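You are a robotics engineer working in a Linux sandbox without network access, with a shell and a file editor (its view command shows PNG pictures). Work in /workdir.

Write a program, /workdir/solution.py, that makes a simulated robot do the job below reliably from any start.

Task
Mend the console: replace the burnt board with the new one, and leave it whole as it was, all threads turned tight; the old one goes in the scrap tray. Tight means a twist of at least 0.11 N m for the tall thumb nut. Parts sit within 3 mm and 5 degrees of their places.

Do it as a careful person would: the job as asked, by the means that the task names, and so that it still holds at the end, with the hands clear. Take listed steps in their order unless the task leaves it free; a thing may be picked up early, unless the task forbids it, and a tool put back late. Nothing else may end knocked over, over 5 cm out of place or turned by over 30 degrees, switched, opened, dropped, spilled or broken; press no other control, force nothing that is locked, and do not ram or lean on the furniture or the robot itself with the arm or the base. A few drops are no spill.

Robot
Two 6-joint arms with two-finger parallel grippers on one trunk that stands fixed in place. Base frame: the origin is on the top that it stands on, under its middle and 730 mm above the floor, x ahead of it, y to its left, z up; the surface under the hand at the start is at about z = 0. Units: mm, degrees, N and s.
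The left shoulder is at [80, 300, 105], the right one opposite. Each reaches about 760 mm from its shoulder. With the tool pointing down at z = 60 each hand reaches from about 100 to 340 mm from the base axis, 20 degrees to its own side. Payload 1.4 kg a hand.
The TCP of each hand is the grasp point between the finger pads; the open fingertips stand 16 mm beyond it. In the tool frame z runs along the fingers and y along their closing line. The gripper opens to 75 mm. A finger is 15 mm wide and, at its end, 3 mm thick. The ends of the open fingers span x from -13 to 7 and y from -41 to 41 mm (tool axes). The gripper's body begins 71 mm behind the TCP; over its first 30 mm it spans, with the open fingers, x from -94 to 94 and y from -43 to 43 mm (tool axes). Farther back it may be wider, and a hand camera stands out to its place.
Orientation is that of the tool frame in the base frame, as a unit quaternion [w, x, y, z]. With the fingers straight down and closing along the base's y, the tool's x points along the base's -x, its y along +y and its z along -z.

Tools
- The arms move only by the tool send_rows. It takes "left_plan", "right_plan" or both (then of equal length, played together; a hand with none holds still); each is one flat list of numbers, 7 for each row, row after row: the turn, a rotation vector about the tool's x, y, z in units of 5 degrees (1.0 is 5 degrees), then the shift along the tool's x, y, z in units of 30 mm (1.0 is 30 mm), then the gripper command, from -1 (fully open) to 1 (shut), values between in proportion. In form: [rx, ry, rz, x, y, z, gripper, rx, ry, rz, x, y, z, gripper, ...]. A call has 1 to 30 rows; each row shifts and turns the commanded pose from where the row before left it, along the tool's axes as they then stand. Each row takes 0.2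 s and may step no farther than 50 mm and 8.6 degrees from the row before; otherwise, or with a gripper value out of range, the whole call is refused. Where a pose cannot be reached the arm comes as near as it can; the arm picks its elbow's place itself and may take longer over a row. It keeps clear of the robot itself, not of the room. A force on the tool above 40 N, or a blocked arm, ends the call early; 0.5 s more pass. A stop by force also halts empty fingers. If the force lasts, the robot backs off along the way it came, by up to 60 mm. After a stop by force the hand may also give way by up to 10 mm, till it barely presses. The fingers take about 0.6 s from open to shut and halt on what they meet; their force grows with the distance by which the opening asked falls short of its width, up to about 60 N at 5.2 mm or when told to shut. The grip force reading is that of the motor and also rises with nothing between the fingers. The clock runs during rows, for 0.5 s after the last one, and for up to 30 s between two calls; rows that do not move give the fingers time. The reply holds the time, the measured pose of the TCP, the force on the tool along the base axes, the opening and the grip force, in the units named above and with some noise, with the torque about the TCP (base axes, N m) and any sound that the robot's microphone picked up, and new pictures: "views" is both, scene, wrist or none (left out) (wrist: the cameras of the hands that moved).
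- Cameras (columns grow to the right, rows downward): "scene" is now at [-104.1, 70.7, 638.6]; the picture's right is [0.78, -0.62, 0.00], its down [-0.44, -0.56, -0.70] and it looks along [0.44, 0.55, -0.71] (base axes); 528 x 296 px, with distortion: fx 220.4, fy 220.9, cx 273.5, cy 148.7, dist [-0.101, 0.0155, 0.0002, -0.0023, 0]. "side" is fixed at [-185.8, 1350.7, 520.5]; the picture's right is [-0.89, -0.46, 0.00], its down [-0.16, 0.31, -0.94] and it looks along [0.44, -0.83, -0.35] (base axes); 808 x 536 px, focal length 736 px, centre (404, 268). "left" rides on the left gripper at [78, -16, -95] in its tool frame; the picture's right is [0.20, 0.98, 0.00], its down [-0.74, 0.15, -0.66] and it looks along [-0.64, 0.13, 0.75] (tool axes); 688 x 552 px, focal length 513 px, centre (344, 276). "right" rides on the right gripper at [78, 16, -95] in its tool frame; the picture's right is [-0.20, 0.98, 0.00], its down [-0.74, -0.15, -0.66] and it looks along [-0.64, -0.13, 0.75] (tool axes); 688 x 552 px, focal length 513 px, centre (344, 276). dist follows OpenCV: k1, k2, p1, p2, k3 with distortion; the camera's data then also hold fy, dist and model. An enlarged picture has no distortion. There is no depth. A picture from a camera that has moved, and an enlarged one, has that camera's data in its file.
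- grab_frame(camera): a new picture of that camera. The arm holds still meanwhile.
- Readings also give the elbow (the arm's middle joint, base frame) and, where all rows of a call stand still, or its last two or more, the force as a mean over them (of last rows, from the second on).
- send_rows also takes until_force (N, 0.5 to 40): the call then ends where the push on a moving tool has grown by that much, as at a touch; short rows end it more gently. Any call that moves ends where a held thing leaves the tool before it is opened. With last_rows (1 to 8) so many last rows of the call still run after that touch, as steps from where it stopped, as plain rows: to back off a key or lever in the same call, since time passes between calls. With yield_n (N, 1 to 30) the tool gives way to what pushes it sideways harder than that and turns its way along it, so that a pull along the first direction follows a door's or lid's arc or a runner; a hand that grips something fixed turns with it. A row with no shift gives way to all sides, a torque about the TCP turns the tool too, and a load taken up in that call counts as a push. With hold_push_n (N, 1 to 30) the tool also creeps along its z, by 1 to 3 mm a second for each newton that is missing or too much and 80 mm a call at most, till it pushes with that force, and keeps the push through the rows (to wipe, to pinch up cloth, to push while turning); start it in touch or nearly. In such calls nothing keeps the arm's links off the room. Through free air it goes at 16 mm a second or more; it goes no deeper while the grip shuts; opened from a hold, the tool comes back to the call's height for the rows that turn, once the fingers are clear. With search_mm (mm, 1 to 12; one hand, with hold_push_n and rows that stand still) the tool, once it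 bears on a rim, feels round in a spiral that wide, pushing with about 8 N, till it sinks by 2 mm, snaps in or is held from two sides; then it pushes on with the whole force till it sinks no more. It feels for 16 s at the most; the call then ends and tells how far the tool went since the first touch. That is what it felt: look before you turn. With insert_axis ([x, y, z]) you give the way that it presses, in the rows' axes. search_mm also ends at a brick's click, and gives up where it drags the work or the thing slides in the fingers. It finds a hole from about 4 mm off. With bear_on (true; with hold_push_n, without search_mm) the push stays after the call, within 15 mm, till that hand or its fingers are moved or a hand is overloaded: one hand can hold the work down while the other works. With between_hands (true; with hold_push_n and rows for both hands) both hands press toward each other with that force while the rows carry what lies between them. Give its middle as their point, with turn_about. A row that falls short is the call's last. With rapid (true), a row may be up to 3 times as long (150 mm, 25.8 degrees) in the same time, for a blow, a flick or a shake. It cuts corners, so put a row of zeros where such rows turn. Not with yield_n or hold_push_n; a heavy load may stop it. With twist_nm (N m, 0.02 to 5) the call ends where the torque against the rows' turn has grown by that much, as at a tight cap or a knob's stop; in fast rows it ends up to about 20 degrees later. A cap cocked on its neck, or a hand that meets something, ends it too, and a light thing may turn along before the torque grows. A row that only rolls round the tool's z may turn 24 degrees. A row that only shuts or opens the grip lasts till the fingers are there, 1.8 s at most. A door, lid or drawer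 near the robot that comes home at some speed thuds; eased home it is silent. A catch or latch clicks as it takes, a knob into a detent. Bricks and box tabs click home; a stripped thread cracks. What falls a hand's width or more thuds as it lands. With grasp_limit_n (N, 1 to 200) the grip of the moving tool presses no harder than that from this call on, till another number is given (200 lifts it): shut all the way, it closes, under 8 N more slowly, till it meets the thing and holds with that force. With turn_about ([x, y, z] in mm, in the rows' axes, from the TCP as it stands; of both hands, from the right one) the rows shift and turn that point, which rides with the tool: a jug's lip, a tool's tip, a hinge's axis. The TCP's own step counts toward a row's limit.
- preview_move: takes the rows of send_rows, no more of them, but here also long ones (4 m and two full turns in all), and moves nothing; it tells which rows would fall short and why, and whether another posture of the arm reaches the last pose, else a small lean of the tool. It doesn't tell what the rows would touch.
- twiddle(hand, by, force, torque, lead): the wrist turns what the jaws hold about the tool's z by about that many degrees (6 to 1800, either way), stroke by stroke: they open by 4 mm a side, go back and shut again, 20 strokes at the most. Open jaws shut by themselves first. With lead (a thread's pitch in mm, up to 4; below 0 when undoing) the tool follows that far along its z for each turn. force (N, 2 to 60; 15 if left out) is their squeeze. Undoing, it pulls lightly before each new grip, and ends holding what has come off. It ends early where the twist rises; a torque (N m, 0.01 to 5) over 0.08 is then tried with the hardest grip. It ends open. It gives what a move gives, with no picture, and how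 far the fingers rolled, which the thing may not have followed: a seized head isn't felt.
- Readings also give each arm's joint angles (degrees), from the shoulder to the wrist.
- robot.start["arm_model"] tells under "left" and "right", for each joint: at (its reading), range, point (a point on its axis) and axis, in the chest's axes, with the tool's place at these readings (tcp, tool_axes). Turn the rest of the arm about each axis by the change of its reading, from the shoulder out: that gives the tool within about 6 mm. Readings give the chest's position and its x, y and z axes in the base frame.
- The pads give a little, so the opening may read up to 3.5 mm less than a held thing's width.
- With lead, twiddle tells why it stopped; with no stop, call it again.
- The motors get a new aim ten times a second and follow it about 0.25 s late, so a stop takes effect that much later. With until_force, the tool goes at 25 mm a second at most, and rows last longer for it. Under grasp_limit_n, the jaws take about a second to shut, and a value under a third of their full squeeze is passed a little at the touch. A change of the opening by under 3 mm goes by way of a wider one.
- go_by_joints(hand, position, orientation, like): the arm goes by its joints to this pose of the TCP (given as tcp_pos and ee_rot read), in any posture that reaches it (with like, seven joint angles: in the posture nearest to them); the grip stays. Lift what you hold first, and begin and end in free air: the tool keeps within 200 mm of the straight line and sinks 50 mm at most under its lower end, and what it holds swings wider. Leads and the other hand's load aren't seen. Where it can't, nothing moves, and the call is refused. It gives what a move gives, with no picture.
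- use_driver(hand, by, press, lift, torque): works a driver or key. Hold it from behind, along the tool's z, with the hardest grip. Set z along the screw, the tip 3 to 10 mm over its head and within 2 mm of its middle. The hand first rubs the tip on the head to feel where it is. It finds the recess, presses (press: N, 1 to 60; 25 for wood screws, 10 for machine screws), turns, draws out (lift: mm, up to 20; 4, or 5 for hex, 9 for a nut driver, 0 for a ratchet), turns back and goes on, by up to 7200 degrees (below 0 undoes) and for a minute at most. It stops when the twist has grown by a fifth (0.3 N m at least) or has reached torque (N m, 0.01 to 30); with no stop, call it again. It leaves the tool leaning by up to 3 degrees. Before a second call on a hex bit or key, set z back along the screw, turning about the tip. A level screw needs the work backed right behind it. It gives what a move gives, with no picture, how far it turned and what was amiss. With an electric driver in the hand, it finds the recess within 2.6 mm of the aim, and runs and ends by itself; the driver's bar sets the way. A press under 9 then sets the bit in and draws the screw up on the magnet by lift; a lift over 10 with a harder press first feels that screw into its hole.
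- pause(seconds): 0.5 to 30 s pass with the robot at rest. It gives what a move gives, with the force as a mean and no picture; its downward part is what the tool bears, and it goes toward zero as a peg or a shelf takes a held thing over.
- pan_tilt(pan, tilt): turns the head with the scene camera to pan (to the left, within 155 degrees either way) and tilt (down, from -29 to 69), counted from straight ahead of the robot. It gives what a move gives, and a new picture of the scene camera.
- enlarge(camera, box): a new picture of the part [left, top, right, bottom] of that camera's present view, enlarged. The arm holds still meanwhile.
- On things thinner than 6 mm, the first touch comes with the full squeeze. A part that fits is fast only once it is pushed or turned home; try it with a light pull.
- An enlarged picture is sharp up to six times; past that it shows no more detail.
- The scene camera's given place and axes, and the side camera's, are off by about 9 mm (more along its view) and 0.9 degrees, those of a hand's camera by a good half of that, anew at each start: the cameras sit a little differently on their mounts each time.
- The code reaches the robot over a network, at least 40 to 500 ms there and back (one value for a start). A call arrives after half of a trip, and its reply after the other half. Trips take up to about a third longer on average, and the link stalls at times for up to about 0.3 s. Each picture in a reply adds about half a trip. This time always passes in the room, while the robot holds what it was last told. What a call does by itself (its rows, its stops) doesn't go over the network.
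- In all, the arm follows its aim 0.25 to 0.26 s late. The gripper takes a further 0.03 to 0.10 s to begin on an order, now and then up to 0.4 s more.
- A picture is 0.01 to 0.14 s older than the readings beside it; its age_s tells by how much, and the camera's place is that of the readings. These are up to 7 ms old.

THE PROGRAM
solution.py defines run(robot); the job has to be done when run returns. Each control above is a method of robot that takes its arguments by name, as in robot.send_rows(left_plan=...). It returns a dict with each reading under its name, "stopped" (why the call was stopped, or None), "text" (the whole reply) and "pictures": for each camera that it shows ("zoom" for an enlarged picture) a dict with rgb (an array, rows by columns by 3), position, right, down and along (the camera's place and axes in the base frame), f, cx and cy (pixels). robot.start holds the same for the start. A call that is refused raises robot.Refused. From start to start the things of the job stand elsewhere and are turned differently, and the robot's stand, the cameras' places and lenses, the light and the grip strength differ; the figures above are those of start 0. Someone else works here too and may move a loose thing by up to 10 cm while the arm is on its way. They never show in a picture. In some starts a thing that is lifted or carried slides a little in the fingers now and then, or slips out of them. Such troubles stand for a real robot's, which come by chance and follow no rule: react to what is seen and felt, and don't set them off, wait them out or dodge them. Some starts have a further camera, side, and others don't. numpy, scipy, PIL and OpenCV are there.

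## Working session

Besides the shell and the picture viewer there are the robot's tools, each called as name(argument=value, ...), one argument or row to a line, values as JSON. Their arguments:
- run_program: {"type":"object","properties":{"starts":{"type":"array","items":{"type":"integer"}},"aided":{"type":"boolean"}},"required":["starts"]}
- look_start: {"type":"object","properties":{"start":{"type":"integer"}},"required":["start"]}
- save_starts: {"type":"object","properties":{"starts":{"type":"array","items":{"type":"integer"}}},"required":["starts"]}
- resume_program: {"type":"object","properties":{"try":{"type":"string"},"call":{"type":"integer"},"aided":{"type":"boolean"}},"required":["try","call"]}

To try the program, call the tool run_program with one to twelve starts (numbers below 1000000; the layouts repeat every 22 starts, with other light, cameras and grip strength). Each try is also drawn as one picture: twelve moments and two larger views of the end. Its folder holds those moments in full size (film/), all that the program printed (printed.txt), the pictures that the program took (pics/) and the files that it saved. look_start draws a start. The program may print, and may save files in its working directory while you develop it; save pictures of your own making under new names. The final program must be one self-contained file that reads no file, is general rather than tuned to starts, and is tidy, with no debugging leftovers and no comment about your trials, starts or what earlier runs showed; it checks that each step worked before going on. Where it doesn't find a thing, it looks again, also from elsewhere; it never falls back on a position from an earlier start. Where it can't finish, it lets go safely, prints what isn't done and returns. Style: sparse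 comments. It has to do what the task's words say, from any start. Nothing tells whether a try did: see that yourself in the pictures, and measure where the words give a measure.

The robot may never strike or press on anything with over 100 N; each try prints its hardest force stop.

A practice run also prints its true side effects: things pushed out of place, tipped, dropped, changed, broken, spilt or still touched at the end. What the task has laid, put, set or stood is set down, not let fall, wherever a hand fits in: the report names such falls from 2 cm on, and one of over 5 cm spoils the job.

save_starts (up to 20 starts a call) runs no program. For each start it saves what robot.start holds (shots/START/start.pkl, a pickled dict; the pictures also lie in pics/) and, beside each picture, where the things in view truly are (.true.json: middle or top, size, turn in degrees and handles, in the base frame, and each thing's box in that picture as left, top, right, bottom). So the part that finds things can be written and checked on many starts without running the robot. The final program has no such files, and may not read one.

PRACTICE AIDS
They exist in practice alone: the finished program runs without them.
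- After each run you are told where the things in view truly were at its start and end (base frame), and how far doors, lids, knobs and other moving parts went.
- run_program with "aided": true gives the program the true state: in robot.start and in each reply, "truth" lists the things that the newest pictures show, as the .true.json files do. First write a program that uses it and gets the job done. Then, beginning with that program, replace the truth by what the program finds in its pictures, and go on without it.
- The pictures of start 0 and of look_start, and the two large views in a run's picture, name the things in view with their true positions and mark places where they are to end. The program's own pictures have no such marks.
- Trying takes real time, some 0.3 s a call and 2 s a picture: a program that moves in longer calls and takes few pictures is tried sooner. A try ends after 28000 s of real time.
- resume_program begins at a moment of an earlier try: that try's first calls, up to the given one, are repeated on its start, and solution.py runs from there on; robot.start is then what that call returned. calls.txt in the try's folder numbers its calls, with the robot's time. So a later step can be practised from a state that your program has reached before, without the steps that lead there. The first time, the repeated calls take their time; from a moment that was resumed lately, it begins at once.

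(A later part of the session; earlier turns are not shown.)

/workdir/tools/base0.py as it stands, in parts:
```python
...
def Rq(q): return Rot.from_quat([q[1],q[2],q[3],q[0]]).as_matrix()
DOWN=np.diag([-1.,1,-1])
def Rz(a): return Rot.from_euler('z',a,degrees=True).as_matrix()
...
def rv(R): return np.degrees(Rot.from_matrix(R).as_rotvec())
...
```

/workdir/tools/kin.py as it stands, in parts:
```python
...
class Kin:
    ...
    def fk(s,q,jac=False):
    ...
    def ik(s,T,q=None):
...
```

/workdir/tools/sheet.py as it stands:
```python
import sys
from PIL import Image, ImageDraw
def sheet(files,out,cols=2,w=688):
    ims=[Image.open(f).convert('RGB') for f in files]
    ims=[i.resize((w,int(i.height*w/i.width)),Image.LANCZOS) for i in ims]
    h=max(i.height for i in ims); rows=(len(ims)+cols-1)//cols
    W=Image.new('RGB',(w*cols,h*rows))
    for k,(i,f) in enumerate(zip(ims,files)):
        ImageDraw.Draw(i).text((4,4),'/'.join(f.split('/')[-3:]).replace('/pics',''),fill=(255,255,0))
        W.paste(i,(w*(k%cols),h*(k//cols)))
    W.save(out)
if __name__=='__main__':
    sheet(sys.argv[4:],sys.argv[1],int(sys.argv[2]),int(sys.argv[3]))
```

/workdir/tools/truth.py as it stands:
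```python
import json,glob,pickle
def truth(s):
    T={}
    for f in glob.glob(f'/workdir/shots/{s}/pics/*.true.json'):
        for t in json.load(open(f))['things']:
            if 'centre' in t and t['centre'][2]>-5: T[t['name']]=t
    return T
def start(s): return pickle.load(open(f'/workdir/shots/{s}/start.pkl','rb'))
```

View /workdir/view/a.png

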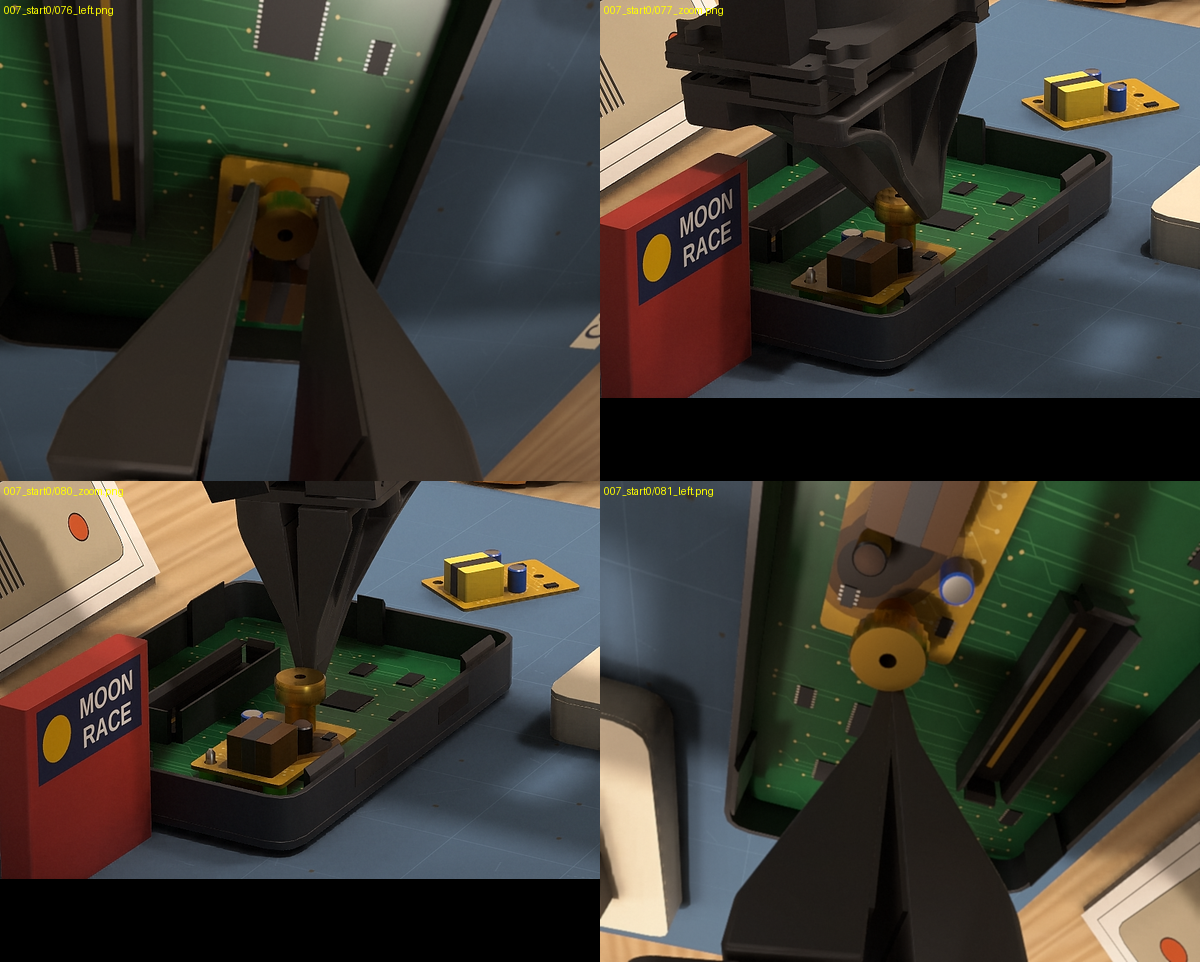

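```bash
cd /workdir; cat > tools/base1.py <<'E'
def pose(p,R):
    T=np.eye(4); T[:3,:3]=R; T[:3,3]=p; return T
class B:
    def __init__(s,robot,g=-1):
        s.robot=robot; s.r=robot.start; s.g=g; s.k=Kin(robot.start); s.log=[]; s.cmd=s.T
    @property
    def T(s): return pose(s.r['left_tcp_pos'],Rq(s.r['left_ee_rot']))
    @property
    def q(s): return np.array(s.r['left_joint angles'])[J]
    def rec(s,r):
        s.r=r; s.log.append(dict(r,cmd=s.cmd.copy())); return r
    def jump(s,T):
        x,y,z,w=Rot.from_matrix(T[:3,:3]).as_quat(); s.cmd=T.copy()
        return s.rec(s.robot.go_by_joints(hand='left',position=list(map(float,T[:3,3])),orientation=[float(v) for v in(w,x,y,z)]))
    def play(s,Ts,views='none',**k):
        rows=[]
        for T in Ts:
            D=np.linalg.inv(s.cmd)@T
            rows+=list(rv(D[:3,:3])/5)+list(D[:3,3]/30)+[s.g]; s.cmd=T
        return s.rec(s.robot.send_rows(left_plan=[float(x) for x in rows],views=views,**k))
    def save(s): pickle.dump(s.log,open('log.pkl','wb'))
E
cat tools/base0.py tools/kin.py tools/base1.py > solution.py; cat >> solution.py <<'E'
def run(robot):
    b=B(robot)
    T0=pose([330,470,100],Rz(60)@DOWN)
    b.play([b.cmd@pose([0,0,-20],np.eye(3))])
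    r=b.jump(T0); print(r['text'])
    q0,_=b.k.ik(T0,b.q)
    for i in range(3): b.rec(robot.pause(seconds=0.5))
    s=np.r_[np.arange(0,3,.25),np.arange(3,-3,-.25),np.arange(-3,0.1,.25)]
    for v in s: b.play([b.k.fk(q0+v*np.array([.6,.6,.6,1,1,1.5]))])
    for v in [5,-5,0]:
        b.play([b.k.fk(q0+v*.5*np.array([.6,-.6,.6,1,1,1.5])),b.k.fk(q0+v*np.array([.6,-.6,.6,1,1,1.5]))] if v>=0 else [b.k.fk(q0),b.k.fk(q0+v*np.array([.6,-.6,.6,1,1,1.5]))])
        for i in range(4): b.rec(robot.pause(seconds=0.5))
    print(robot.preview_move(left_plan=[0,0,0,0,0,0,-1])['text'])
    b.save()
E
```

```text
(no output)
```

run_program(
  starts=[0,4],
)

```text
start 0: the program ran to its end; ended at 70 s after 70 calls; force stops 0; side effects: none; picture: runs/008_start0/film.png
truly, at the start (base frame, mm): console base middle [401.0, 313.0, 21.0], turned -91.0 degrees; new board middle [389.0, 117.0, 14.0], turned -124.0 degrees; top shell middle [401.0, 313.0, 47.0], turned -91.0 degrees; game cartridge middle [425.0, 312.0, 57.0], turned -91.0 degrees; scrap tray top [267.0, 598.0, 10.0], turned -91.0 degrees; project mat middle [342.0, 361.0, 6.0], turned -91.0 degrees; orange t-shirt middle [436.0, -117.0, 32.0], its own corners (two of the hem, then the upper outer ends) [[440.0, -196.0, 1.0], [432.0, -124.0, 1.0], [534.0, -68.0, 1.0], [359.0, -172.0, 1.0]], the middle of its top edge [458.0, -33.0, 5.0], 20% lying open; console leaflet middle [625.0, 384.0, 133.0], turned -89.0 degrees; scrap tray middle [267.0, 598.0, 17.0], turned -91.0 degrees; project mat middle [395.0, 280.0, -247.0], turned -90.0 degrees
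truly, at the end (base frame, mm): console base middle [401.0, 313.0, 21.0], turned -91.0 degrees; new board middle [389.0, 117.0, 14.0], turned -124.0 degrees; top shell middle [401.0, 313.0, 47.0], turned -91.0 degrees; game cartridge middle [425.0, 312.0, 57.0], turned -91.0 degrees; scrap tray top [267.0, 598.0, 10.0], turned -91.0 degrees; project mat middle [342.0, 361.0, 6.0], turned -91.0 degrees; scrap tray middle [267.0, 598.0, 17.0], turned -91.0 degrees; orange t-shirt middle [436.0, -117.0, 32.0], its own corners (two of the hem, then the upper outer ends) [[440.0, -196.0, 1.0], [432.0, -124.0, 1.0], [534.0, -68.0, 1.0], [359.0, -172.0, 1.0]], the middle of its top edge [458.0, -33.0, 5.0], 20% lying open; console leaflet middle [625.0, 384.0, 133.0], turned -89.0 degrees; project mat middle [395.0, 280.0, -247.0], turned -90.0 degrees
t: 2.2
left_tcp_pos: [326.8, 471.6, 97.0]
left_ee_rot: [-0.016, -0.48, 0.877, -0.001]
left_ft_force: [2.4, 2.0, 1.0]
left_moment: [-0.01, -0.02, -0.04]
left_finger_gap: 75.0
left_gripper_force: 0.1
left_joint angles: [-35.6, 20.8, 0.0, 86.6, 74.4, 90.1, 21.8]
left_elbow: [152.1, 365.9, 352.1]
right_tcp_pos: [399.5, -294.4, 126.8]
right_ee_rot: [-0.01, 0.002, 1.0, 0.006]
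right_ft_force: [0.1, 0.2, -0.8]
right_moment: [0.01, 0.02, 0.0]
right_finger_gap: 75.0
right_gripper_force: 0.1
right_joint angles: [0.5, 26.3, 0.0, 71.8, 83.0, 89.3, 0.7]
right_elbow: [196.8, -299.1, 342.0]
chest position: [0.0, -0.0, 104.8]
chest axes: [[1.0, 0.0001, 0.0], [-0.0001, 1.0, 0.0], [0.0, 0.0, 1.0]]
head pan, tilt: [51.7, 45.2]
every row is in reach

start 4: the program ran to its end; ended at 58 s after 70 calls; force stops 0; side effects: none; picture: runs/008_start4/film.png
truly, at the start (base frame, mm): console base middle [283.0, 226.0, 21.0], turned -123.0 degrees; new board middle [242.0, -22.0, 14.0], turned 22.0 degrees; top shell middle [283.0, 226.0, 47.0], turned -123.0 degrees; game cartridge middle [303.0, 213.0, 57.0], turned -123.0 degrees; scrap tray top [222.0, 438.0, 10.0], turned -174.0 degrees; project mat middle [315.0, 320.0, 6.0], turned -90.0 degrees; orange t-shirt middle [386.0, -167.0, 32.0], its own corners (two of the hem, then the upper outer ends) [[390.0, -246.0, 1.0], [382.0, -174.0, 1.0], [484.0, -118.0, 1.0], [309.0, -222.0, 1.0]], the middle of its top edge [408.0, -83.0, 5.0], 20% lying open; console leaflet middle [598.0, 333.0, 133.0], turned -91.0 degrees; scrap tray middle [222.0, 438.0, 17.0], turned -174.0 degrees
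truly, at the end (base frame, mm): console base middle [283.0, 226.0, 21.0], turned -123.0 degrees; new board middle [242.0, -22.0, 14.0], turned 22.0 degrees; top shell middle [283.0, 226.0, 47.0], turned -123.0 degrees; game cartridge middle [303.0, 213.0, 57.0], turned -123.0 degrees; scrap tray top [222.0, 438.0, 10.0], turned -174.0 degrees; scrap tray middle [222.0, 438.0, 17.0], turned -174.0 degrees; orange t-shirt middle [386.0, -167.0, 32.0], its own corners (two of the hem, then the upper outer ends) [[390.0, -246.0, 1.0], [382.0, -174.0, 1.0], [484.0, -118.0, 1.0], [309.0, -222.0, 1.0]], the middle of its top edge [408.0, -83.0, 5.0], 20% lying open; project mat middle [315.0, 320.0, 6.0], turned -90.0 degrees; console leaflet middle [598.0, 333.0, 133.0], turned -91.0 degrees
t: 2.1
left_tcp_pos: [326.2, 470.2, 97.3]
left_ee_rot: [-0.016, -0.481, 0.877, -0.001]
left_ft_force: [1.4, 2.1, 1.2]
left_moment: [-0.05, 0.02, -0.04]
left_finger_gap: 75.0
left_gripper_force: 0.1
left_joint angles: [-35.5, 20.4, 0.0, 87.0, 74.4, 90.1, 22.0]
left_elbow: [151.0, 364.9, 352.1]
right_tcp_pos: [398.1, -294.0, 124.7]
right_ee_rot: [-0.004, 0.003, 1.0, 0.006]
right_ft_force: [-0.3, 0.1, -0.1]
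right_moment: [-0.01, 0.01, 0.01]
right_finger_gap: 75.0
right_gripper_force: 0.1
right_joint angles: [0.5, 25.3, 0.0, 73.7, 81.5, 89.3, 0.9]
right_elbow: [193.0, -299.1, 344.0]
chest position: [0.0, 0.0, 105.1]
chest axes: [[1.0, 0.0001, 0.0], [-0.0001, 1.0, 0.0], [0.0, 0.0, 1.0]]
head pan, tilt: [22.6, 62.6]
every row is in reach
```

```bash
cd /workdir; python3 -c "import matplotlib" ; cat > tools/plot.py <<'E'
import numpy as np, cv2
def plot(panels,out,cols=3,w=450,h=300):
    rows=(len(panels)+cols-1)//cols
    im=np.full((rows*h,cols*w,3),255,np.uint8); C=[(200,0,0),(0,0,220),(0,150,0),(0,150,200),(160,0,160),(0,0,0)]
    for k,(title,ser) in enumerate(panels):
        ox,oy=w*(k%cols),h*(k//cols)
        X=np.concatenate([np.asarray(s[0],float) for s in ser]);Y=np.concatenate([np.asarray(s[1],float) for s in ser])
        x0,x1,y0,y1=X.min(),X.max()+1e-9,Y.min(),Y.max()+1e-9
        f=lambda x,y:(int(ox+40+(x-x0)/(x1-x0)*(w-50)),int(oy+h-22-(y-y0)/(y1-y0)*(h-42)))
        for v in np.linspace(y0,y1,5):
            cv2.line(im,f(x0,v),f(x1,v),(225,225,225)); cv2.putText(im,f'{v:.2f}',(ox,f(x0,v)[1]),0,.35,(0,0,0))
        for v in np.linspace(x0,x1,5):
            cv2.line(im,f(v,y0),f(v,y1),(225,225,225)); cv2.putText(im,f'{v:.1f}',(f(v,y0)[0]-15,oy+h-8),0,.35,(0,0,0))
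        cv2.putText(im,title,(ox+45,oy+14),0,.45,(0,0,0))
        for i,s in enumerate(ser):
            P=[f(a,b) for a,b in zip(s[0],s[1])]
            for p in P: cv2.circle(im,p,2,C[i%6],-1)
            if len(s)<3: cv2.polylines(im,[np.array(P)],False,C[i%6])
    cv2.imwrite(out,im)
E
python3 -c "
import sys,pickle; sys.path.insert(0,'tools')
from truth import *; from kin import *; from plot import *
np.set_printoptions(precision=2,suppress=True,linewidth=160)
S=[[] for i in range(6)]
for s in [0,4]:
    k=Kin(start(s)); L=pickle.load(open(f'runs/008_start{s}/log.pkl','rb'))[1:]
    q=np.array([l['left_joint angles'] for l in L])[:,J]; c=np.array([k.ik(l['cmd'],a)[0] for l,a in zip(L,q)])
    for j in range(6): S[j].append((c[:53,j]-c[0,j],q[:53,j]-c[0,j]))
    if s==0:
      for i in list(range(4))+list(range(53,len(L))): print(L[i]['t'],c[i]-c[0],q[i]-c[i],L[i]['left_tcp_pos']-L[i]['cmd'][:3,3])
plot([(f'J{j+1}',S[j]) for j in range(6)],'view/a.png')
"
```

```text
2.2 [0. 0. 0. 0. 0. 0.] [-0.12  1.64 -1.14  1.31  0.1  -2.72] [-3.2  1.6 -3. ]
3.5 [ 0. -0.  0. -0.  0.  0.] [-0.12  1.44 -0.64  0.41  0.2  -0.52] [-0.6  1.7 -4.5]
4.7 [ 0. -0.  0. -0.  0.  0.] [-0.12  1.44 -0.54  0.41  0.2  -0.52] [-0.7  1.6 -4.5]
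5.9 [ 0. -0.  0. -0.  0.  0.] [-0.12  1.34 -0.54  0.41  0.2  -0.52] [-0.7  1.6 -4.5]
52.5 [ 3.  -3.   3.   5.   5.   7.5] [-0.32  1.34 -0.54 -1.39 -1.2  -1.62] [ 6.85  3.48 -5.46]
53.8 [ 3.  -3.   3.   5.   5.   7.5] [-0.32  1.14 -0.54 -0.89 -0.6  -0.52] [ 4.85  3.48 -3.96]
55.0 [ 3.  -3.   3.   5.   5.   7.5] [-0.32  1.14 -0.54 -0.89 -0.6  -0.52] [ 4.85  3.48 -3.96]
56.2 [ 3.  -3.   3.   5.   5.   7.5] [-0.32  1.04 -0.54 -0.89 -0.6  -0.52] [ 4.75  3.38 -3.96]
57.4 [ 3.  -3.   3.   5.   5.   7.5] [-0.32  1.04 -0.44 -0.89 -0.6  -0.52] [ 4.65  3.28 -3.96]
58.5 [-3.   3.  -3.  -5.  -5.  -7.5] [ 0.28 -0.96  1.06  1.71  2.1   2.68] [-10.2   -5.02   1.38]
59.8 [-3.   3.  -3.  -5.  -5.  -7.5] [ 0.18 -0.66  0.76  0.61  0.9   0.48] [-5.   -2.82  1.18]
61.0 [-3.   3.  -3.  -5.  -5.  -7.5] [ 0.18 -0.66  0.76  0.61  0.9   0.48] [-5.   -2.72  1.18]
62.2 [-3.   3.  -3.  -5.  -5.  -7.5] [ 0.18 -0.66  0.66  0.61  0.9   0.48] [-4.9  -2.62  1.28]
63.4 [-3.   3.  -3.  -5.  -5.  -7.5] [ 0.18 -0.66  0.66  0.61  0.9   0.48] [-4.8  -2.52  1.28]
64.5 [-0. -0.  0. -0. -0. -0.] [-0.22  1.54 -0.84 -0.79 -0.7  -1.02] [ 5.7  3.8 -5.3]
65.8 [-0. -0.  0. -0. -0. -0.] [-0.22  1.54 -0.84 -0.69 -0.4  -0.52] [ 4.8  3.6 -4.8]
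67.0 [-0. -0.  0. -0. -0. -0.] [-0.22  1.54 -0.84 -0.69 -0.4  -0.52] [ 4.7  3.6 -4.8]
68.2 [-0. -0.  0. -0. -0. -0.] [-0.12  1.54 -0.74 -0.69 -0.4  -0.52] [ 4.7  3.5 -4.8]
69.4 [-0. -0.  0. -0. -0. -0.] [-0.12  1.44 -0.74 -0.69 -0.4  -0.52] [ 4.6  3.4 -4.8]Traceback (most recent call last):
  File "<string>", line 1, in <module>
    import matplotlib
ModuleNotFoundError: No module named 'matplotlib'
```

View /workdir/view/a.png

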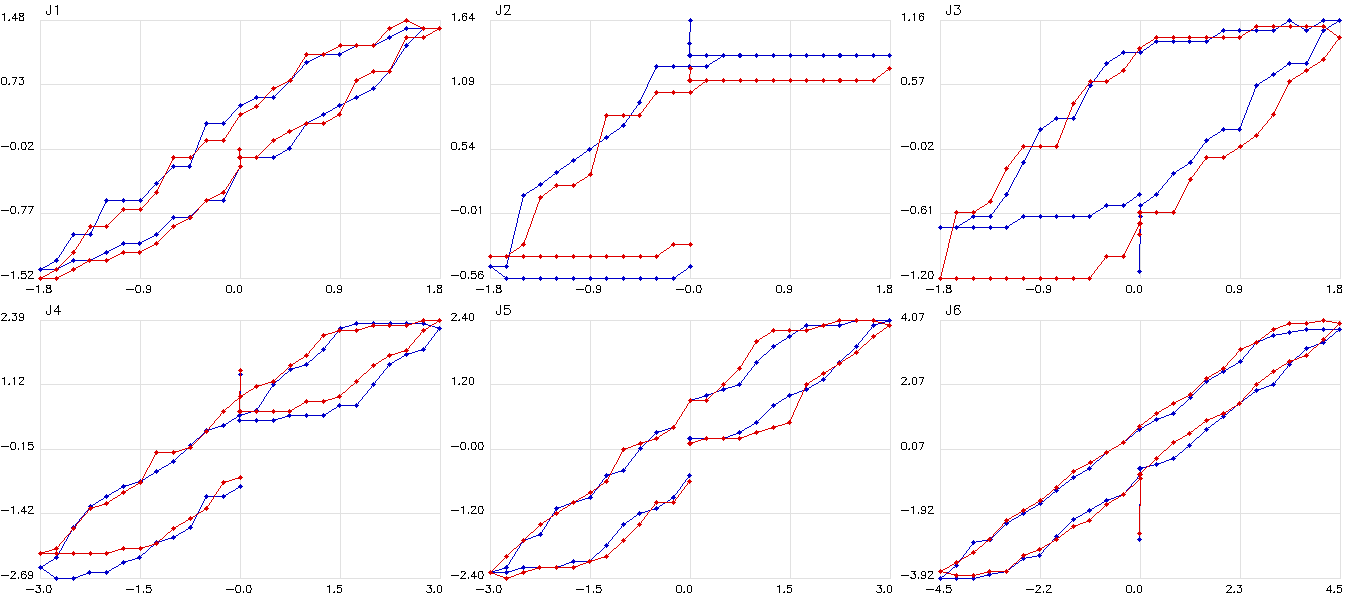

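```bash
cd /workdir; cat tools/base0.py tools/kin.py tools/base1.py > solution.py; cat >> solution.py <<'E'
def run(robot):
    b=B(robot)
    T0=pose([330,470,100],Rz(60)@DOWN)
    b.play([b.cmd@pose([0,0,-20],np.eye(3))])
    r=b.jump(T0)
    q0,_=b.k.ik(T0,b.q)
    f=np.array([.35,1.15,-.9,.75,.7,.55]); rng=np.random.default_rng(0)
    for name,A in [('3-1x8',[(-1)**i*a for i,a in enumerate(np.linspace(3,1,8))]),
                   ('2-1x8',[(-1)**i*a for i,a in enumerate(np.linspace(2,1,8))]),
                   ('4-1x14',[(-1)**i*a for i,a in enumerate(np.linspace(4,1,14))]),
                   ('2.5-1x14',[(-1)**i*a for i,a in enumerate(np.linspace(2.5,1,14))]),
                   ('slow',[(-1)**(i//2)*a for i,a in enumerate(np.linspace(1.8,.7,16))]),
                   ('none',[0]*5)]:
        E=[];Q=[]
        for t in range(8):
            q1=q0+rng.uniform(-2.5,2.5,6); q2=q0+rng.uniform(-.5,.5,6)
            b.play([b.k.fk((q1+q0)/2),b.k.fk(q1),b.k.fk(q1),b.k.fk(q1),b.k.fk((q1+q0)/2),b.k.fk(q2)]+[b.k.fk(q2+a*f) for a in A]+[b.k.fk(q2)])
            E.append(b.T[:3,3]-b.cmd[:3,3]); Q.append(b.q-q2)
        np.set_printoptions(precision=2)
        print(name,np.mean(E,0),np.std(E,0),np.mean(Q,0),np.std(Q,0),b.r['t'])
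    b.save()
E
```

```text
(no output)
```

run_program(
  starts=[0],
)

```text
start 0: the program crashed; ended at 62 s after 19 calls; force stops 0; side effects: none; picture: runs/009_start0/film.png
truly, at the start (base frame, mm): console base middle [401.0, 313.0, 21.0], turned -91.0 degrees; new board middle [389.0, 117.0, 14.0], turned -124.0 degrees; top shell middle [401.0, 313.0, 47.0], turned -91.0 degrees; game cartridge middle [425.0, 312.0, 57.0], turned -91.0 degrees; scrap tray top [267.0, 598.0, 10.0], turned -91.0 degrees; project mat middle [342.0, 361.0, 6.0], turned -91.0 degrees; orange t-shirt middle [436.0, -117.0, 32.0], its own corners (two of the hem, then the upper outer ends) [[440.0, -196.0, 1.0], [432.0, -124.0, 1.0], [534.0, -68.0, 1.0], [359.0, -172.0, 1.0]], the middle of its top edge [458.0, -33.0, 5.0], 20% lying open; console leaflet middle [625.0, 384.0, 133.0], turned -89.0 degrees; scrap tray middle [267.0, 598.0, 17.0], turned -91.0 degrees; project mat middle [395.0, 280.0, -247.0], turned -90.0 degrees
truly, at the end (base frame, mm): console base middle [401.0, 313.0, 21.0], turned -91.0 degrees; new board middle [389.0, 117.0, 14.0], turned -124.0 degrees; top shell middle [401.0, 313.0, 47.0], turned -91.0 degrees; game cartridge middle [425.0, 312.0, 57.0], turned -91.0 degrees; scrap tray top [267.0, 598.0, 10.0], turned -91.0 degrees; project mat middle [342.0, 361.0, 6.0], turned -91.0 degrees; scrap tray middle [267.0, 598.0, 17.0], turned -91.0 degrees; orange t-shirt middle [436.0, -117.0, 32.0], its own corners (two of the hem, then the upper outer ends) [[440.0, -196.0, 1.0], [432.0, -124.0, 1.0], [534.0, -68.0, 1.0], [359.0, -172.0, 1.0]], the middle of its top edge [458.0, -33.0, 5.0], 20% lying open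; console leaflet middle [625.0, 384.0, 133.0], turned -89.0 degrees; project mat middle [395.0, 280.0, -247.0], turned -90.0 degrees
3-1x8 [-0.44 -0.1  -3.21] [0.45 0.55 0.6 ] [ 0.08  0.45  0.24 -0.17  0.24  0.14] [0.08 0.1  0.13 0.1  0.14 0.19] 32.0
2-1x8 [-0.13 -0.59 -3.38] [1.49 0.94 1.97] [ 0.17  0.5   0.23 -0.15  0.14 -0.13] [0.15 0.33 0.33 0.24 0.19 0.27] 61.8
Traceback (most recent call last):
  File "solution.py", line 102, in run
    b.play([b.k.fk((q1+q0)/2),b.k.fk(q1),b.k.fk(q1),b.k.fk(q1),b.k.fk((q1+q0)/2),b.k.fk(q2)]+[b.k.fk(q2+a*f) for a in A]+[b.k.fk(q2)])
    ~~~~~~^^^^^^^^^^^^^^^^^^^^^^^^^^^^^^^^^^^^^^^^^^^^^^^^^^^^^^^^^^^^^^^^^^^^^^^^^^^^^^^^^^^^^^^^^^^^^^^^^^^^^^^^^^^^^^^^^^^^^^^^^^^^
  File "solution.py", line 84, in play
    return s.rec(s.robot.send_rows(left_plan=[float(x) for x in rows],views=views,**k))
                 ~~~~~~~~~~~~~~~~~^^^^^^^^^^^^^^^^^^^^^^^^^^^^^^^^^^^^^^^^^^^^^^^^^^^^
Refused: row 8 steps farther than a row can; nothing moved
```

```bash
cd /workdir; cat tools/base0.py tools/kin.py tools/base1.py > solution.py; cat >> solution.py <<'E'
def run(robot):
    b=B(robot)
    T0=pose([330,470,100],Rz(60)@DOWN)
    b.play([b.cmd@pose([0,0,-20],np.eye(3))])
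    r=b.jump(T0)
    q0,_=b.k.ik(T0,b.q)
    rng=np.random.default_rng(0)
    alt=lambda a,c,n:[(-1)**i*v for i,v in enumerate(np.linspace(a,c,n))]
    for name,f,A in [('a',[.35,1.15,-.9,-.75,.7,-.55],alt(3,1,12)),
                   ('b',[.35,1.15,-.9,-.75,.7,-.55],alt(3.5,1.5,10)),
                   ('c',[.35,1.15,-.9,.75,.7,-.55],alt(3,1,14)),
                   ('d',[.35,1.15,-.9,.75,.7,-.55],alt(3,.3,14)),
                   ('e',[.35,1.15,.9,-.75,.7,-.55],alt(2.8,1,12)),
                   ('f',[.35,1.15,-.9,.75,.7,-.55],alt(3,1.6,6)),
                   ('slow',[.35,1.15,-.9,.75,.7,-.55],[(-1)**(i//2)*a for i,a in enumerate(np.linspace(1.8,.7,16))]),
                   ]:
        E=[];Q=[];f=np.array(f)
        try:
          for t in range(10):
            q1=q0+rng.uniform(-2.5,2.5,6); q2=q0+rng.uniform(-.5,.5,6); c=b.cmd
            b.play([b.k.fk((q1+q0)/2),b.k.fk(q1),b.k.fk(q1),b.k.fk(q1),b.k.fk((q1+q0)/2),b.k.fk(q2)]+[b.k.fk(q2+a*f) for a in A]+[b.k.fk(q2)])
            E.append(b.T[:3,3]-b.cmd[:3,3]); Q.append(b.q-q2)
        except robot.Refused as e: print(name,e); b.cmd=c; continue
        np.set_printoptions(precision=2)
        print(name,np.mean(E,0),np.std(E,0),np.mean(Q,0),np.std(Q,0),b.r['t'])
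    b.save()
E
```

```text
(no output)
```

run_program(
  starts=[4],
)

```text
start 4: the program ran to its end; ended at 98 s after 27 calls; force stops 0; side effects: none; picture: runs/010_start4/film.png
truly, at the start (base frame, mm): console base middle [283.0, 226.0, 21.0], turned -123.0 degrees; new board middle [242.0, -22.0, 14.0], turned 22.0 degrees; top shell middle [283.0, 226.0, 47.0], turned -123.0 degrees; game cartridge middle [303.0, 213.0, 57.0], turned -123.0 degrees; scrap tray top [222.0, 438.0, 10.0], turned -174.0 degrees; project mat middle [315.0, 320.0, 6.0], turned -90.0 degrees; orange t-shirt middle [386.0, -167.0, 32.0], its own corners (two of the hem, then the upper outer ends) [[390.0, -246.0, 1.0], [382.0, -174.0, 1.0], [484.0, -118.0, 1.0], [309.0, -222.0, 1.0]], the middle of its top edge [408.0, -83.0, 5.0], 20% lying open; console leaflet middle [598.0, 333.0, 133.0], turned -91.0 degrees; scrap tray middle [222.0, 438.0, 17.0], turned -174.0 degrees
truly, at the end (base frame, mm): console base middle [283.0, 226.0, 21.0], turned -123.0 degrees; new board middle [242.0, -22.0, 14.0], turned 22.0 degrees; top shell middle [283.0, 226.0, 47.0], turned -123.0 degrees; game cartridge middle [303.0, 213.0, 57.0], turned -123.0 degrees; scrap tray top [222.0, 438.0, 10.0], turned -174.0 degrees; scrap tray middle [222.0, 438.0, 17.0], turned -174.0 degrees; orange t-shirt middle [386.0, -167.0, 32.0], its own corners (two of the hem, then the upper outer ends) [[390.0, -246.0, 1.0], [382.0, -174.0, 1.0], [484.0, -118.0, 1.0], [309.0, -222.0, 1.0]], the middle of its top edge [408.0, -83.0, 5.0], 20% lying open; project mat middle [315.0, 320.0, 6.0], turned -90.0 degrees; console leaflet middle [598.0, 333.0, 133.0],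 turned -91.0 degrees
a [ 0.47  0.79 -2.87] [1.09 0.54 0.34] [ 0.01  0.57 -0.09 -0.1   0.15 -0.07] [0.1  0.14 0.22 0.14 0.09 0.22] 45.6
b row 8 steps farther than a row can; nothing moved
c row 8 steps farther than a row can; nothing moved
d row 8 steps farther than a row can; nothing moved
e row 8 steps farther than a row can; nothing moved
f row 8 steps farther than a row can; nothing moved
slow [-0.04 -0.04 -1.05] [0.48 0.36 0.36] [ 0.05  0.24 -0.03  0.08  0.1   0.07] [0.08 0.08 0.15 0.09 0.05 0.12] 97.6
```

```bash
cd /workdir
cat > tools/pics.py <<'E'
import json,cv2,numpy as np
def load(f):
    j=json.load(open(f[:-4]+'.json')); j={k:(np.array(v) if isinstance(v,list) else v) for k,v in j.items()}
    j['rgb']=cv2.imread(f)[:,:,::-1].copy(); return j
def camT(p):
    T=np.eye(4); T[:3,:3]=np.array([p['right'],p['down'],p['along']]).T; T[:3,3]=p['position']; return T
def K(p): return np.array([[p['f'],0,p['cx']],[0,p['f'],p['cy']],[0,0,1]])
def planar(x,y,z,a):
    T=np.eye(4); c,s=np.cos(np.radians(a)),np.sin(np.radians(a)); T[:2,:2]=[[c,-s],[s,c]]; T[:3,3]=x,y,z; return T
def rect(p,M,z,x0,y0,x1,y1,s):
    # M: object->camera
    A=np.array([[1/s,0,x0],[0,-1/s,y1],[0,0,z],[0,0,1]])
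    H=K(p)@M[:3]@A
    return cv2.warpPerspective(p['rgb'],H,(int((x1-x0)*s),int((y1-y0)*s)),flags=cv2.WARP_INVERSE_MAP|cv2.INTER_CUBIC)
E
python3 -c "
import sys; sys.path.insert(0,'tools')
from pics import *
import glob
O=planar(401,313,6,-91)
F=['runs/005_start0/pics/041_left.png']+['runs/006_start0/pics/%03d_left.png'%i for i in(45,48,54,56,59,61,64)]+['runs/007_start0/pics/081_left.png']
ims=[]
for f in F:
    p=load(f); im=rect(p,np.linalg.inv(camT(p))@O,8,-105,-78,105,78,2.2)
    cv2.rectangle(im,(22,22),(22+418,22+299),(255,0,0)); ims.append(im)
W=np.vstack([np.hstack(ims[i:i+3]) for i in(0,3,6)]); cv2.imwrite('view/a.png',W[:,:,::-1])
"
```

```text
(no output)
```

View /workdir/view/a.png

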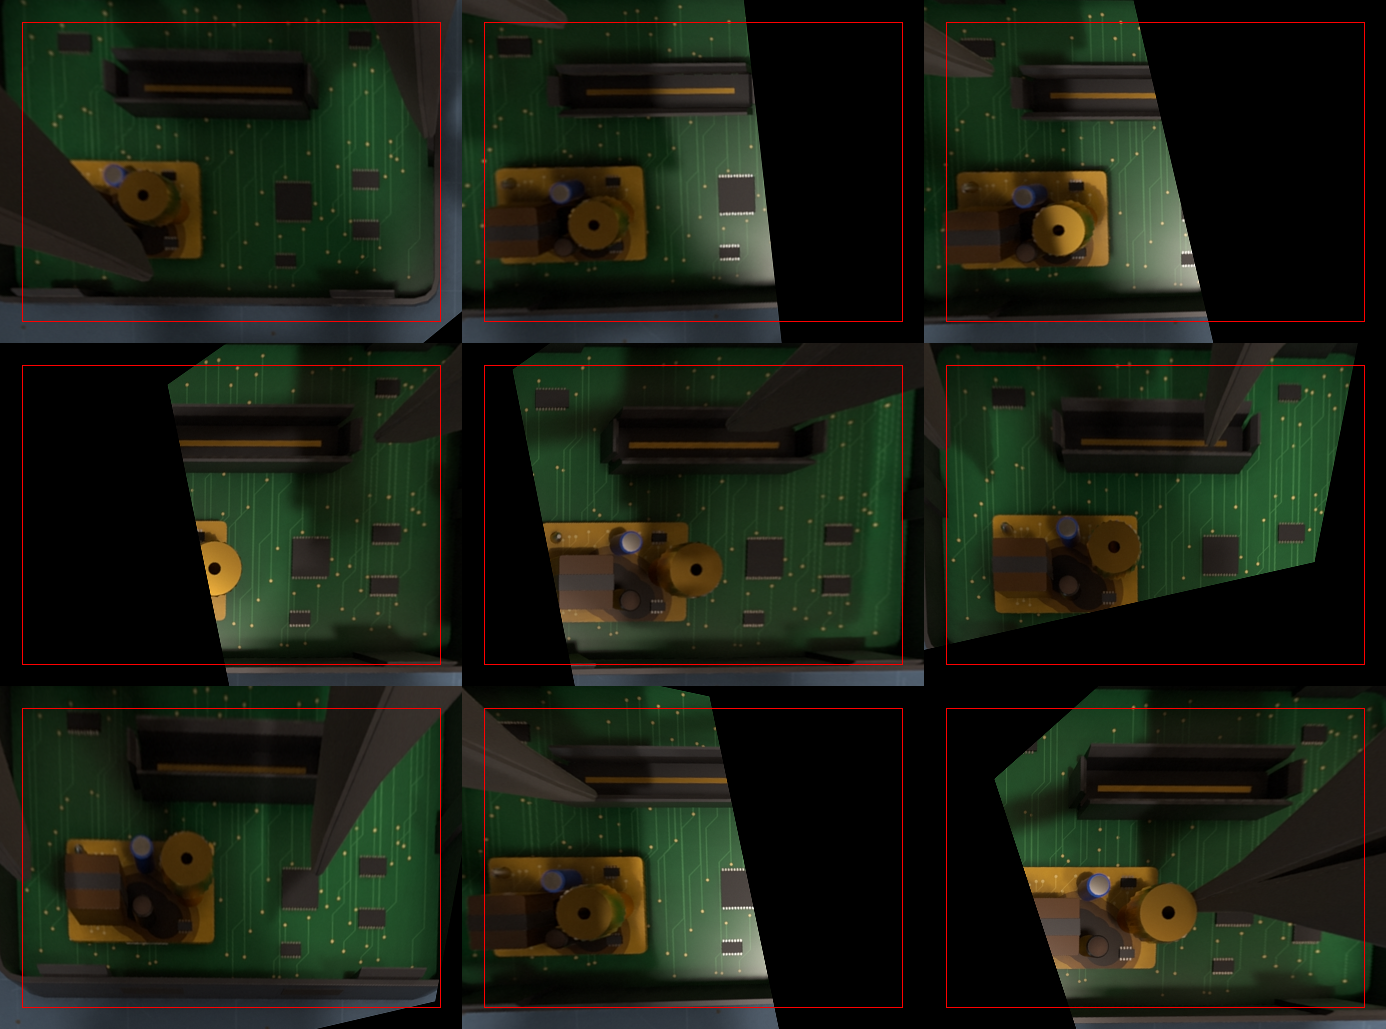

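```bash
cd /workdir; cat > tools/vias.py <<'E'
import cv2,numpy as np
from scipy.spatial import cKDTree
from scipy.optimize import least_squares
from scipy.spatial.transform import Rotation as Rot
from pics import *
def dots(rgb):
    L=np.log(rgb.astype(np.float32)+8)
    a=cv2.GaussianBlur(L[...,0],(0,0),1.3)-cv2.GaussianBlur(L[...,0],(0,0),3.2)
    med=np.log(cv2.medianBlur(rgb,15).astype(np.float32)+8)
    green=(med[...,1]-med[...,0]>.12)&(med[...,1]-med[...,2]>.12)
    s=cv2.GaussianBlur(L,(0,0),1.)-med
    ok=(a==cv2.dilate(a,np.ones((7,7))))&(a>.09)&green&(s[...,0]-s[...,1]>.08)
    ok[:4]=ok[-4:]=False; ok[:,:4]=ok[:,-4:]=False
    y,x=np.nonzero(ok)
    dx=(a[y,x-1]-a[y,x+1])/(2*(a[y,x-1]-2*a[y,x]+a[y,x+1])); dy=(a[y-1,x]-a[y+1,x])/(2*(a[y-1,x]-2*a[y,x]+a[y+1,x]))
    return np.c_[x+dx,y+dy]+.5
def proj(p,M,X):
    Y=X@M[:3,:3].T+M[:3,3]; return Y[:,:2]/Y[:,2:]*p['f']+[p['cx'],p['cy']]
def back(p,M,u,z):
    C=np.linalg.inv(M); d=np.c_[(u-[p['cx'],p['cy']])/p['f'],np.ones(len(u))]@C[:3,:3].T
    return C[:3,3]+d*((z-C[2,3])/d[:,2])[:,None]
def ex(v):
    T=np.eye(4); T[:3,:3]=Rot.from_rotvec(np.radians(v[3:])).as_matrix(); T[:3,3]=v[:3]; return T
def match(p,M,u,V,z,tol=(3,2,1.2,.8,.6),rng=18):
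    P=back(p,M,u,z)[:,:2]; best=(0,)
    c=P.mean(0)
    for a in np.arange(-6,7,1.5):
        R=planar(0,0,0,a)[:2,:2]; Q=(P-c)@R.T+c
        D=(V[None,:,:2]-Q[:,None]).reshape(-1,2); D=D[np.abs(D).max(1)<rng]
        if len(D)<4: continue
        n=cKDTree(D).query_ball_point(D,1.6,return_length=True); i=n.argmax()
        if n[i]>best[0]: best=(n[i],a,D[i])
    G=planar(*(c+best[2]),0,best[1])@planar(*-c,0,0); M=M@np.linalg.inv(G); M0=M
    tree=cKDTree(V[:,:2])
    for t in tol:
        d,j=tree.query(back(p,M,u,z)[:,:2]); k=d<t
        r=least_squares(lambda v:np.r_[(proj(p,M0@ex(v),V[j[k]])-u[k]).ravel(),v[2]/8,v[3:5]/3],np.zeros(6),loss='soft_l1'); M=M0@ex(r.x)
    d,j=tree.query(back(p,M,u,z)[:,:2]); k=d<tol[-1]
    return M,k,j,np.sqrt(np.mean(np.sum((proj(p,M,V[j[k]])-u[k])**2,1)))
E
cat > tools/ba.py <<'E'
import sys,pickle; sys.path.insert(0,'/workdir/tools')
from vias import *
np.set_printoptions(precision=2,suppress=True,linewidth=160)
O=planar(401,313,6,-91); Z=8.
F=['runs/006_start0/pics/%03d_left.png'%i for i in(59,61,56,54,45,48,64,66,50)]+['runs/005_start0/pics/041_left.png','runs/007_start0/pics/081_left.png']
P=[load(f) for f in F]; U=[dots(p['rgb']) for p in P]; Ms=[np.linalg.inv(camT(p))@O for p in P]
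V=back(P[0],Ms[0],U[0],Z)
def ba(n,obs):
    global V
    nv=len(V)
    def un(x): return [Ms[i]@ex(x[6*i:6*i+6]) for i in range(n)],np.c_[x[6*n:].reshape(-1,2),np.full(nv,Z)]
    def f(x):
        M,W=un(x)
        r=[(proj(P[i],M[i],W[j])-u).ravel() for i,(j,u) in enumerate(obs)]
        for i in range(n):
            E=np.linalg.inv(np.linalg.inv(camT(P[i]))@O)@M[i]; r.append(E[:3,3]/20); r.append(Rot.from_matrix(E[:3,:3]).as_rotvec()*57/6)
        r.append((W-V)[:,:2].ravel()*.001)
        return np.concatenate(r)
    r=least_squares(f,np.r_[np.zeros(6*n),V[:,:2].ravel()],loss='soft_l1',max_nfev=15)
    M,V=un(r.x); Ms[:n]=M
for n in range(2,len(P)+1):
  for rep in range(2 if n<4 or n==len(P) else 1):
    obs=[]
    for i in range(n):
        M,k,j,e=match(P[i],Ms[i],U[i],V,Z,tol=(3,2,1.5,1.2) if rep==0 else (1.5,1.2,1),rng=18 if i==n-1 and rep==0 else 2); Ms[i]=M; obs.append((j[k],U[i][k]))
        if i==n-1 or (n==len(P) and rep): print(F[i],len(U[i]),k.sum(),e)
    ba(n,obs)
  for i in range(n):
    B=back(P[i],Ms[i],U[i],Z); d,_=cKDTree(V).query(B); V=np.r_[V,B[(d>1.5)&(abs(B[:,0])<92)&(abs(B[:,1])<66)]]
cnt=np.bincount(np.concatenate([o[0] for o in obs]),minlength=len(V)); V=V[cnt>=2]; print(len(V))
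pickle.dump((F,Ms,V),open('view/ba.pkl','wb'))
ims=[]
for p,M in list(zip(P,Ms))[:10]:
    ims.append(rect(p,M,Z,-105,-78,105,78,6).astype(float))
A=np.array(ims); A[A.sum(3)==0]=np.nan; im=np.nan_to_num(np.nanmedian(A,0)*1.8).clip(0,255).astype(np.uint8)
for v in V: cv2.circle(im,(int((v[0]+105)*6),int((78-v[1])*6)),8,(255,0,0))
cv2.imwrite('view/a.png',im[:,:,::-1])
E
time python3 tools/ba.py 2>&1 | grep -v Warn
```

```text
runs/006_start0/pics/061_left.png 226 115 0.9750070139693848
runs/006_start0/pics/061_left.png 226 115 0.6364911105823821
runs/006_start0/pics/056_left.png 126 106 1.181633607913298
runs/006_start0/pics/056_left.png 126 105 0.9498071147991578
runs/006_start0/pics/054_left.png 123 96 1.1071985563428586
runs/006_start0/pics/045_left.png 105 73 0.8876652661342376
runs/006_start0/pics/048_left.png 105 75 1.2826516591943675
runs/006_start0/pics/064_left.png 128 65 2.2207315406411836
runs/006_start0/pics/066_left.png 128 83 2.3127627605982886
runs/006_start0/pics/050_left.png 122 58 1.674355003073079
runs/005_start0/pics/041_left.png 180 145 0.996421085330601
runs/007_start0/pics/081_left.png 136 59 2.5050290925923475
runs/006_start0/pics/059_left.png 424 422 0.6517058193774968
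runs/006_start0/pics/061_left.png 226 224 0.6418830326703577
runs/006_start0/pics/056_left.png 126 124 0.8660096676430838
runs/006_start0/pics/054_left.png 123 120 0.6730832923291441
runs/006_start0/pics/045_left.png 105 102 0.7877982401794599
runs/006_start0/pics/048_left.png 105 95 0.7331215528641862
runs/006_start0/pics/064_left.png 128 114 1.112679232001689
runs/006_start0/pics/066_left.png 128 111 1.1755879365793114
runs/006_start0/pics/050_left.png 122 98 0.9182577196466163
runs/005_start0/pics/041_left.png 180 167 0.6007511690838232
runs/007_start0/pics/081_left.png 136 57 1.6320966234472876
352
real	3m45.984s
user	5m13.303s
sys	0m10.448s
```

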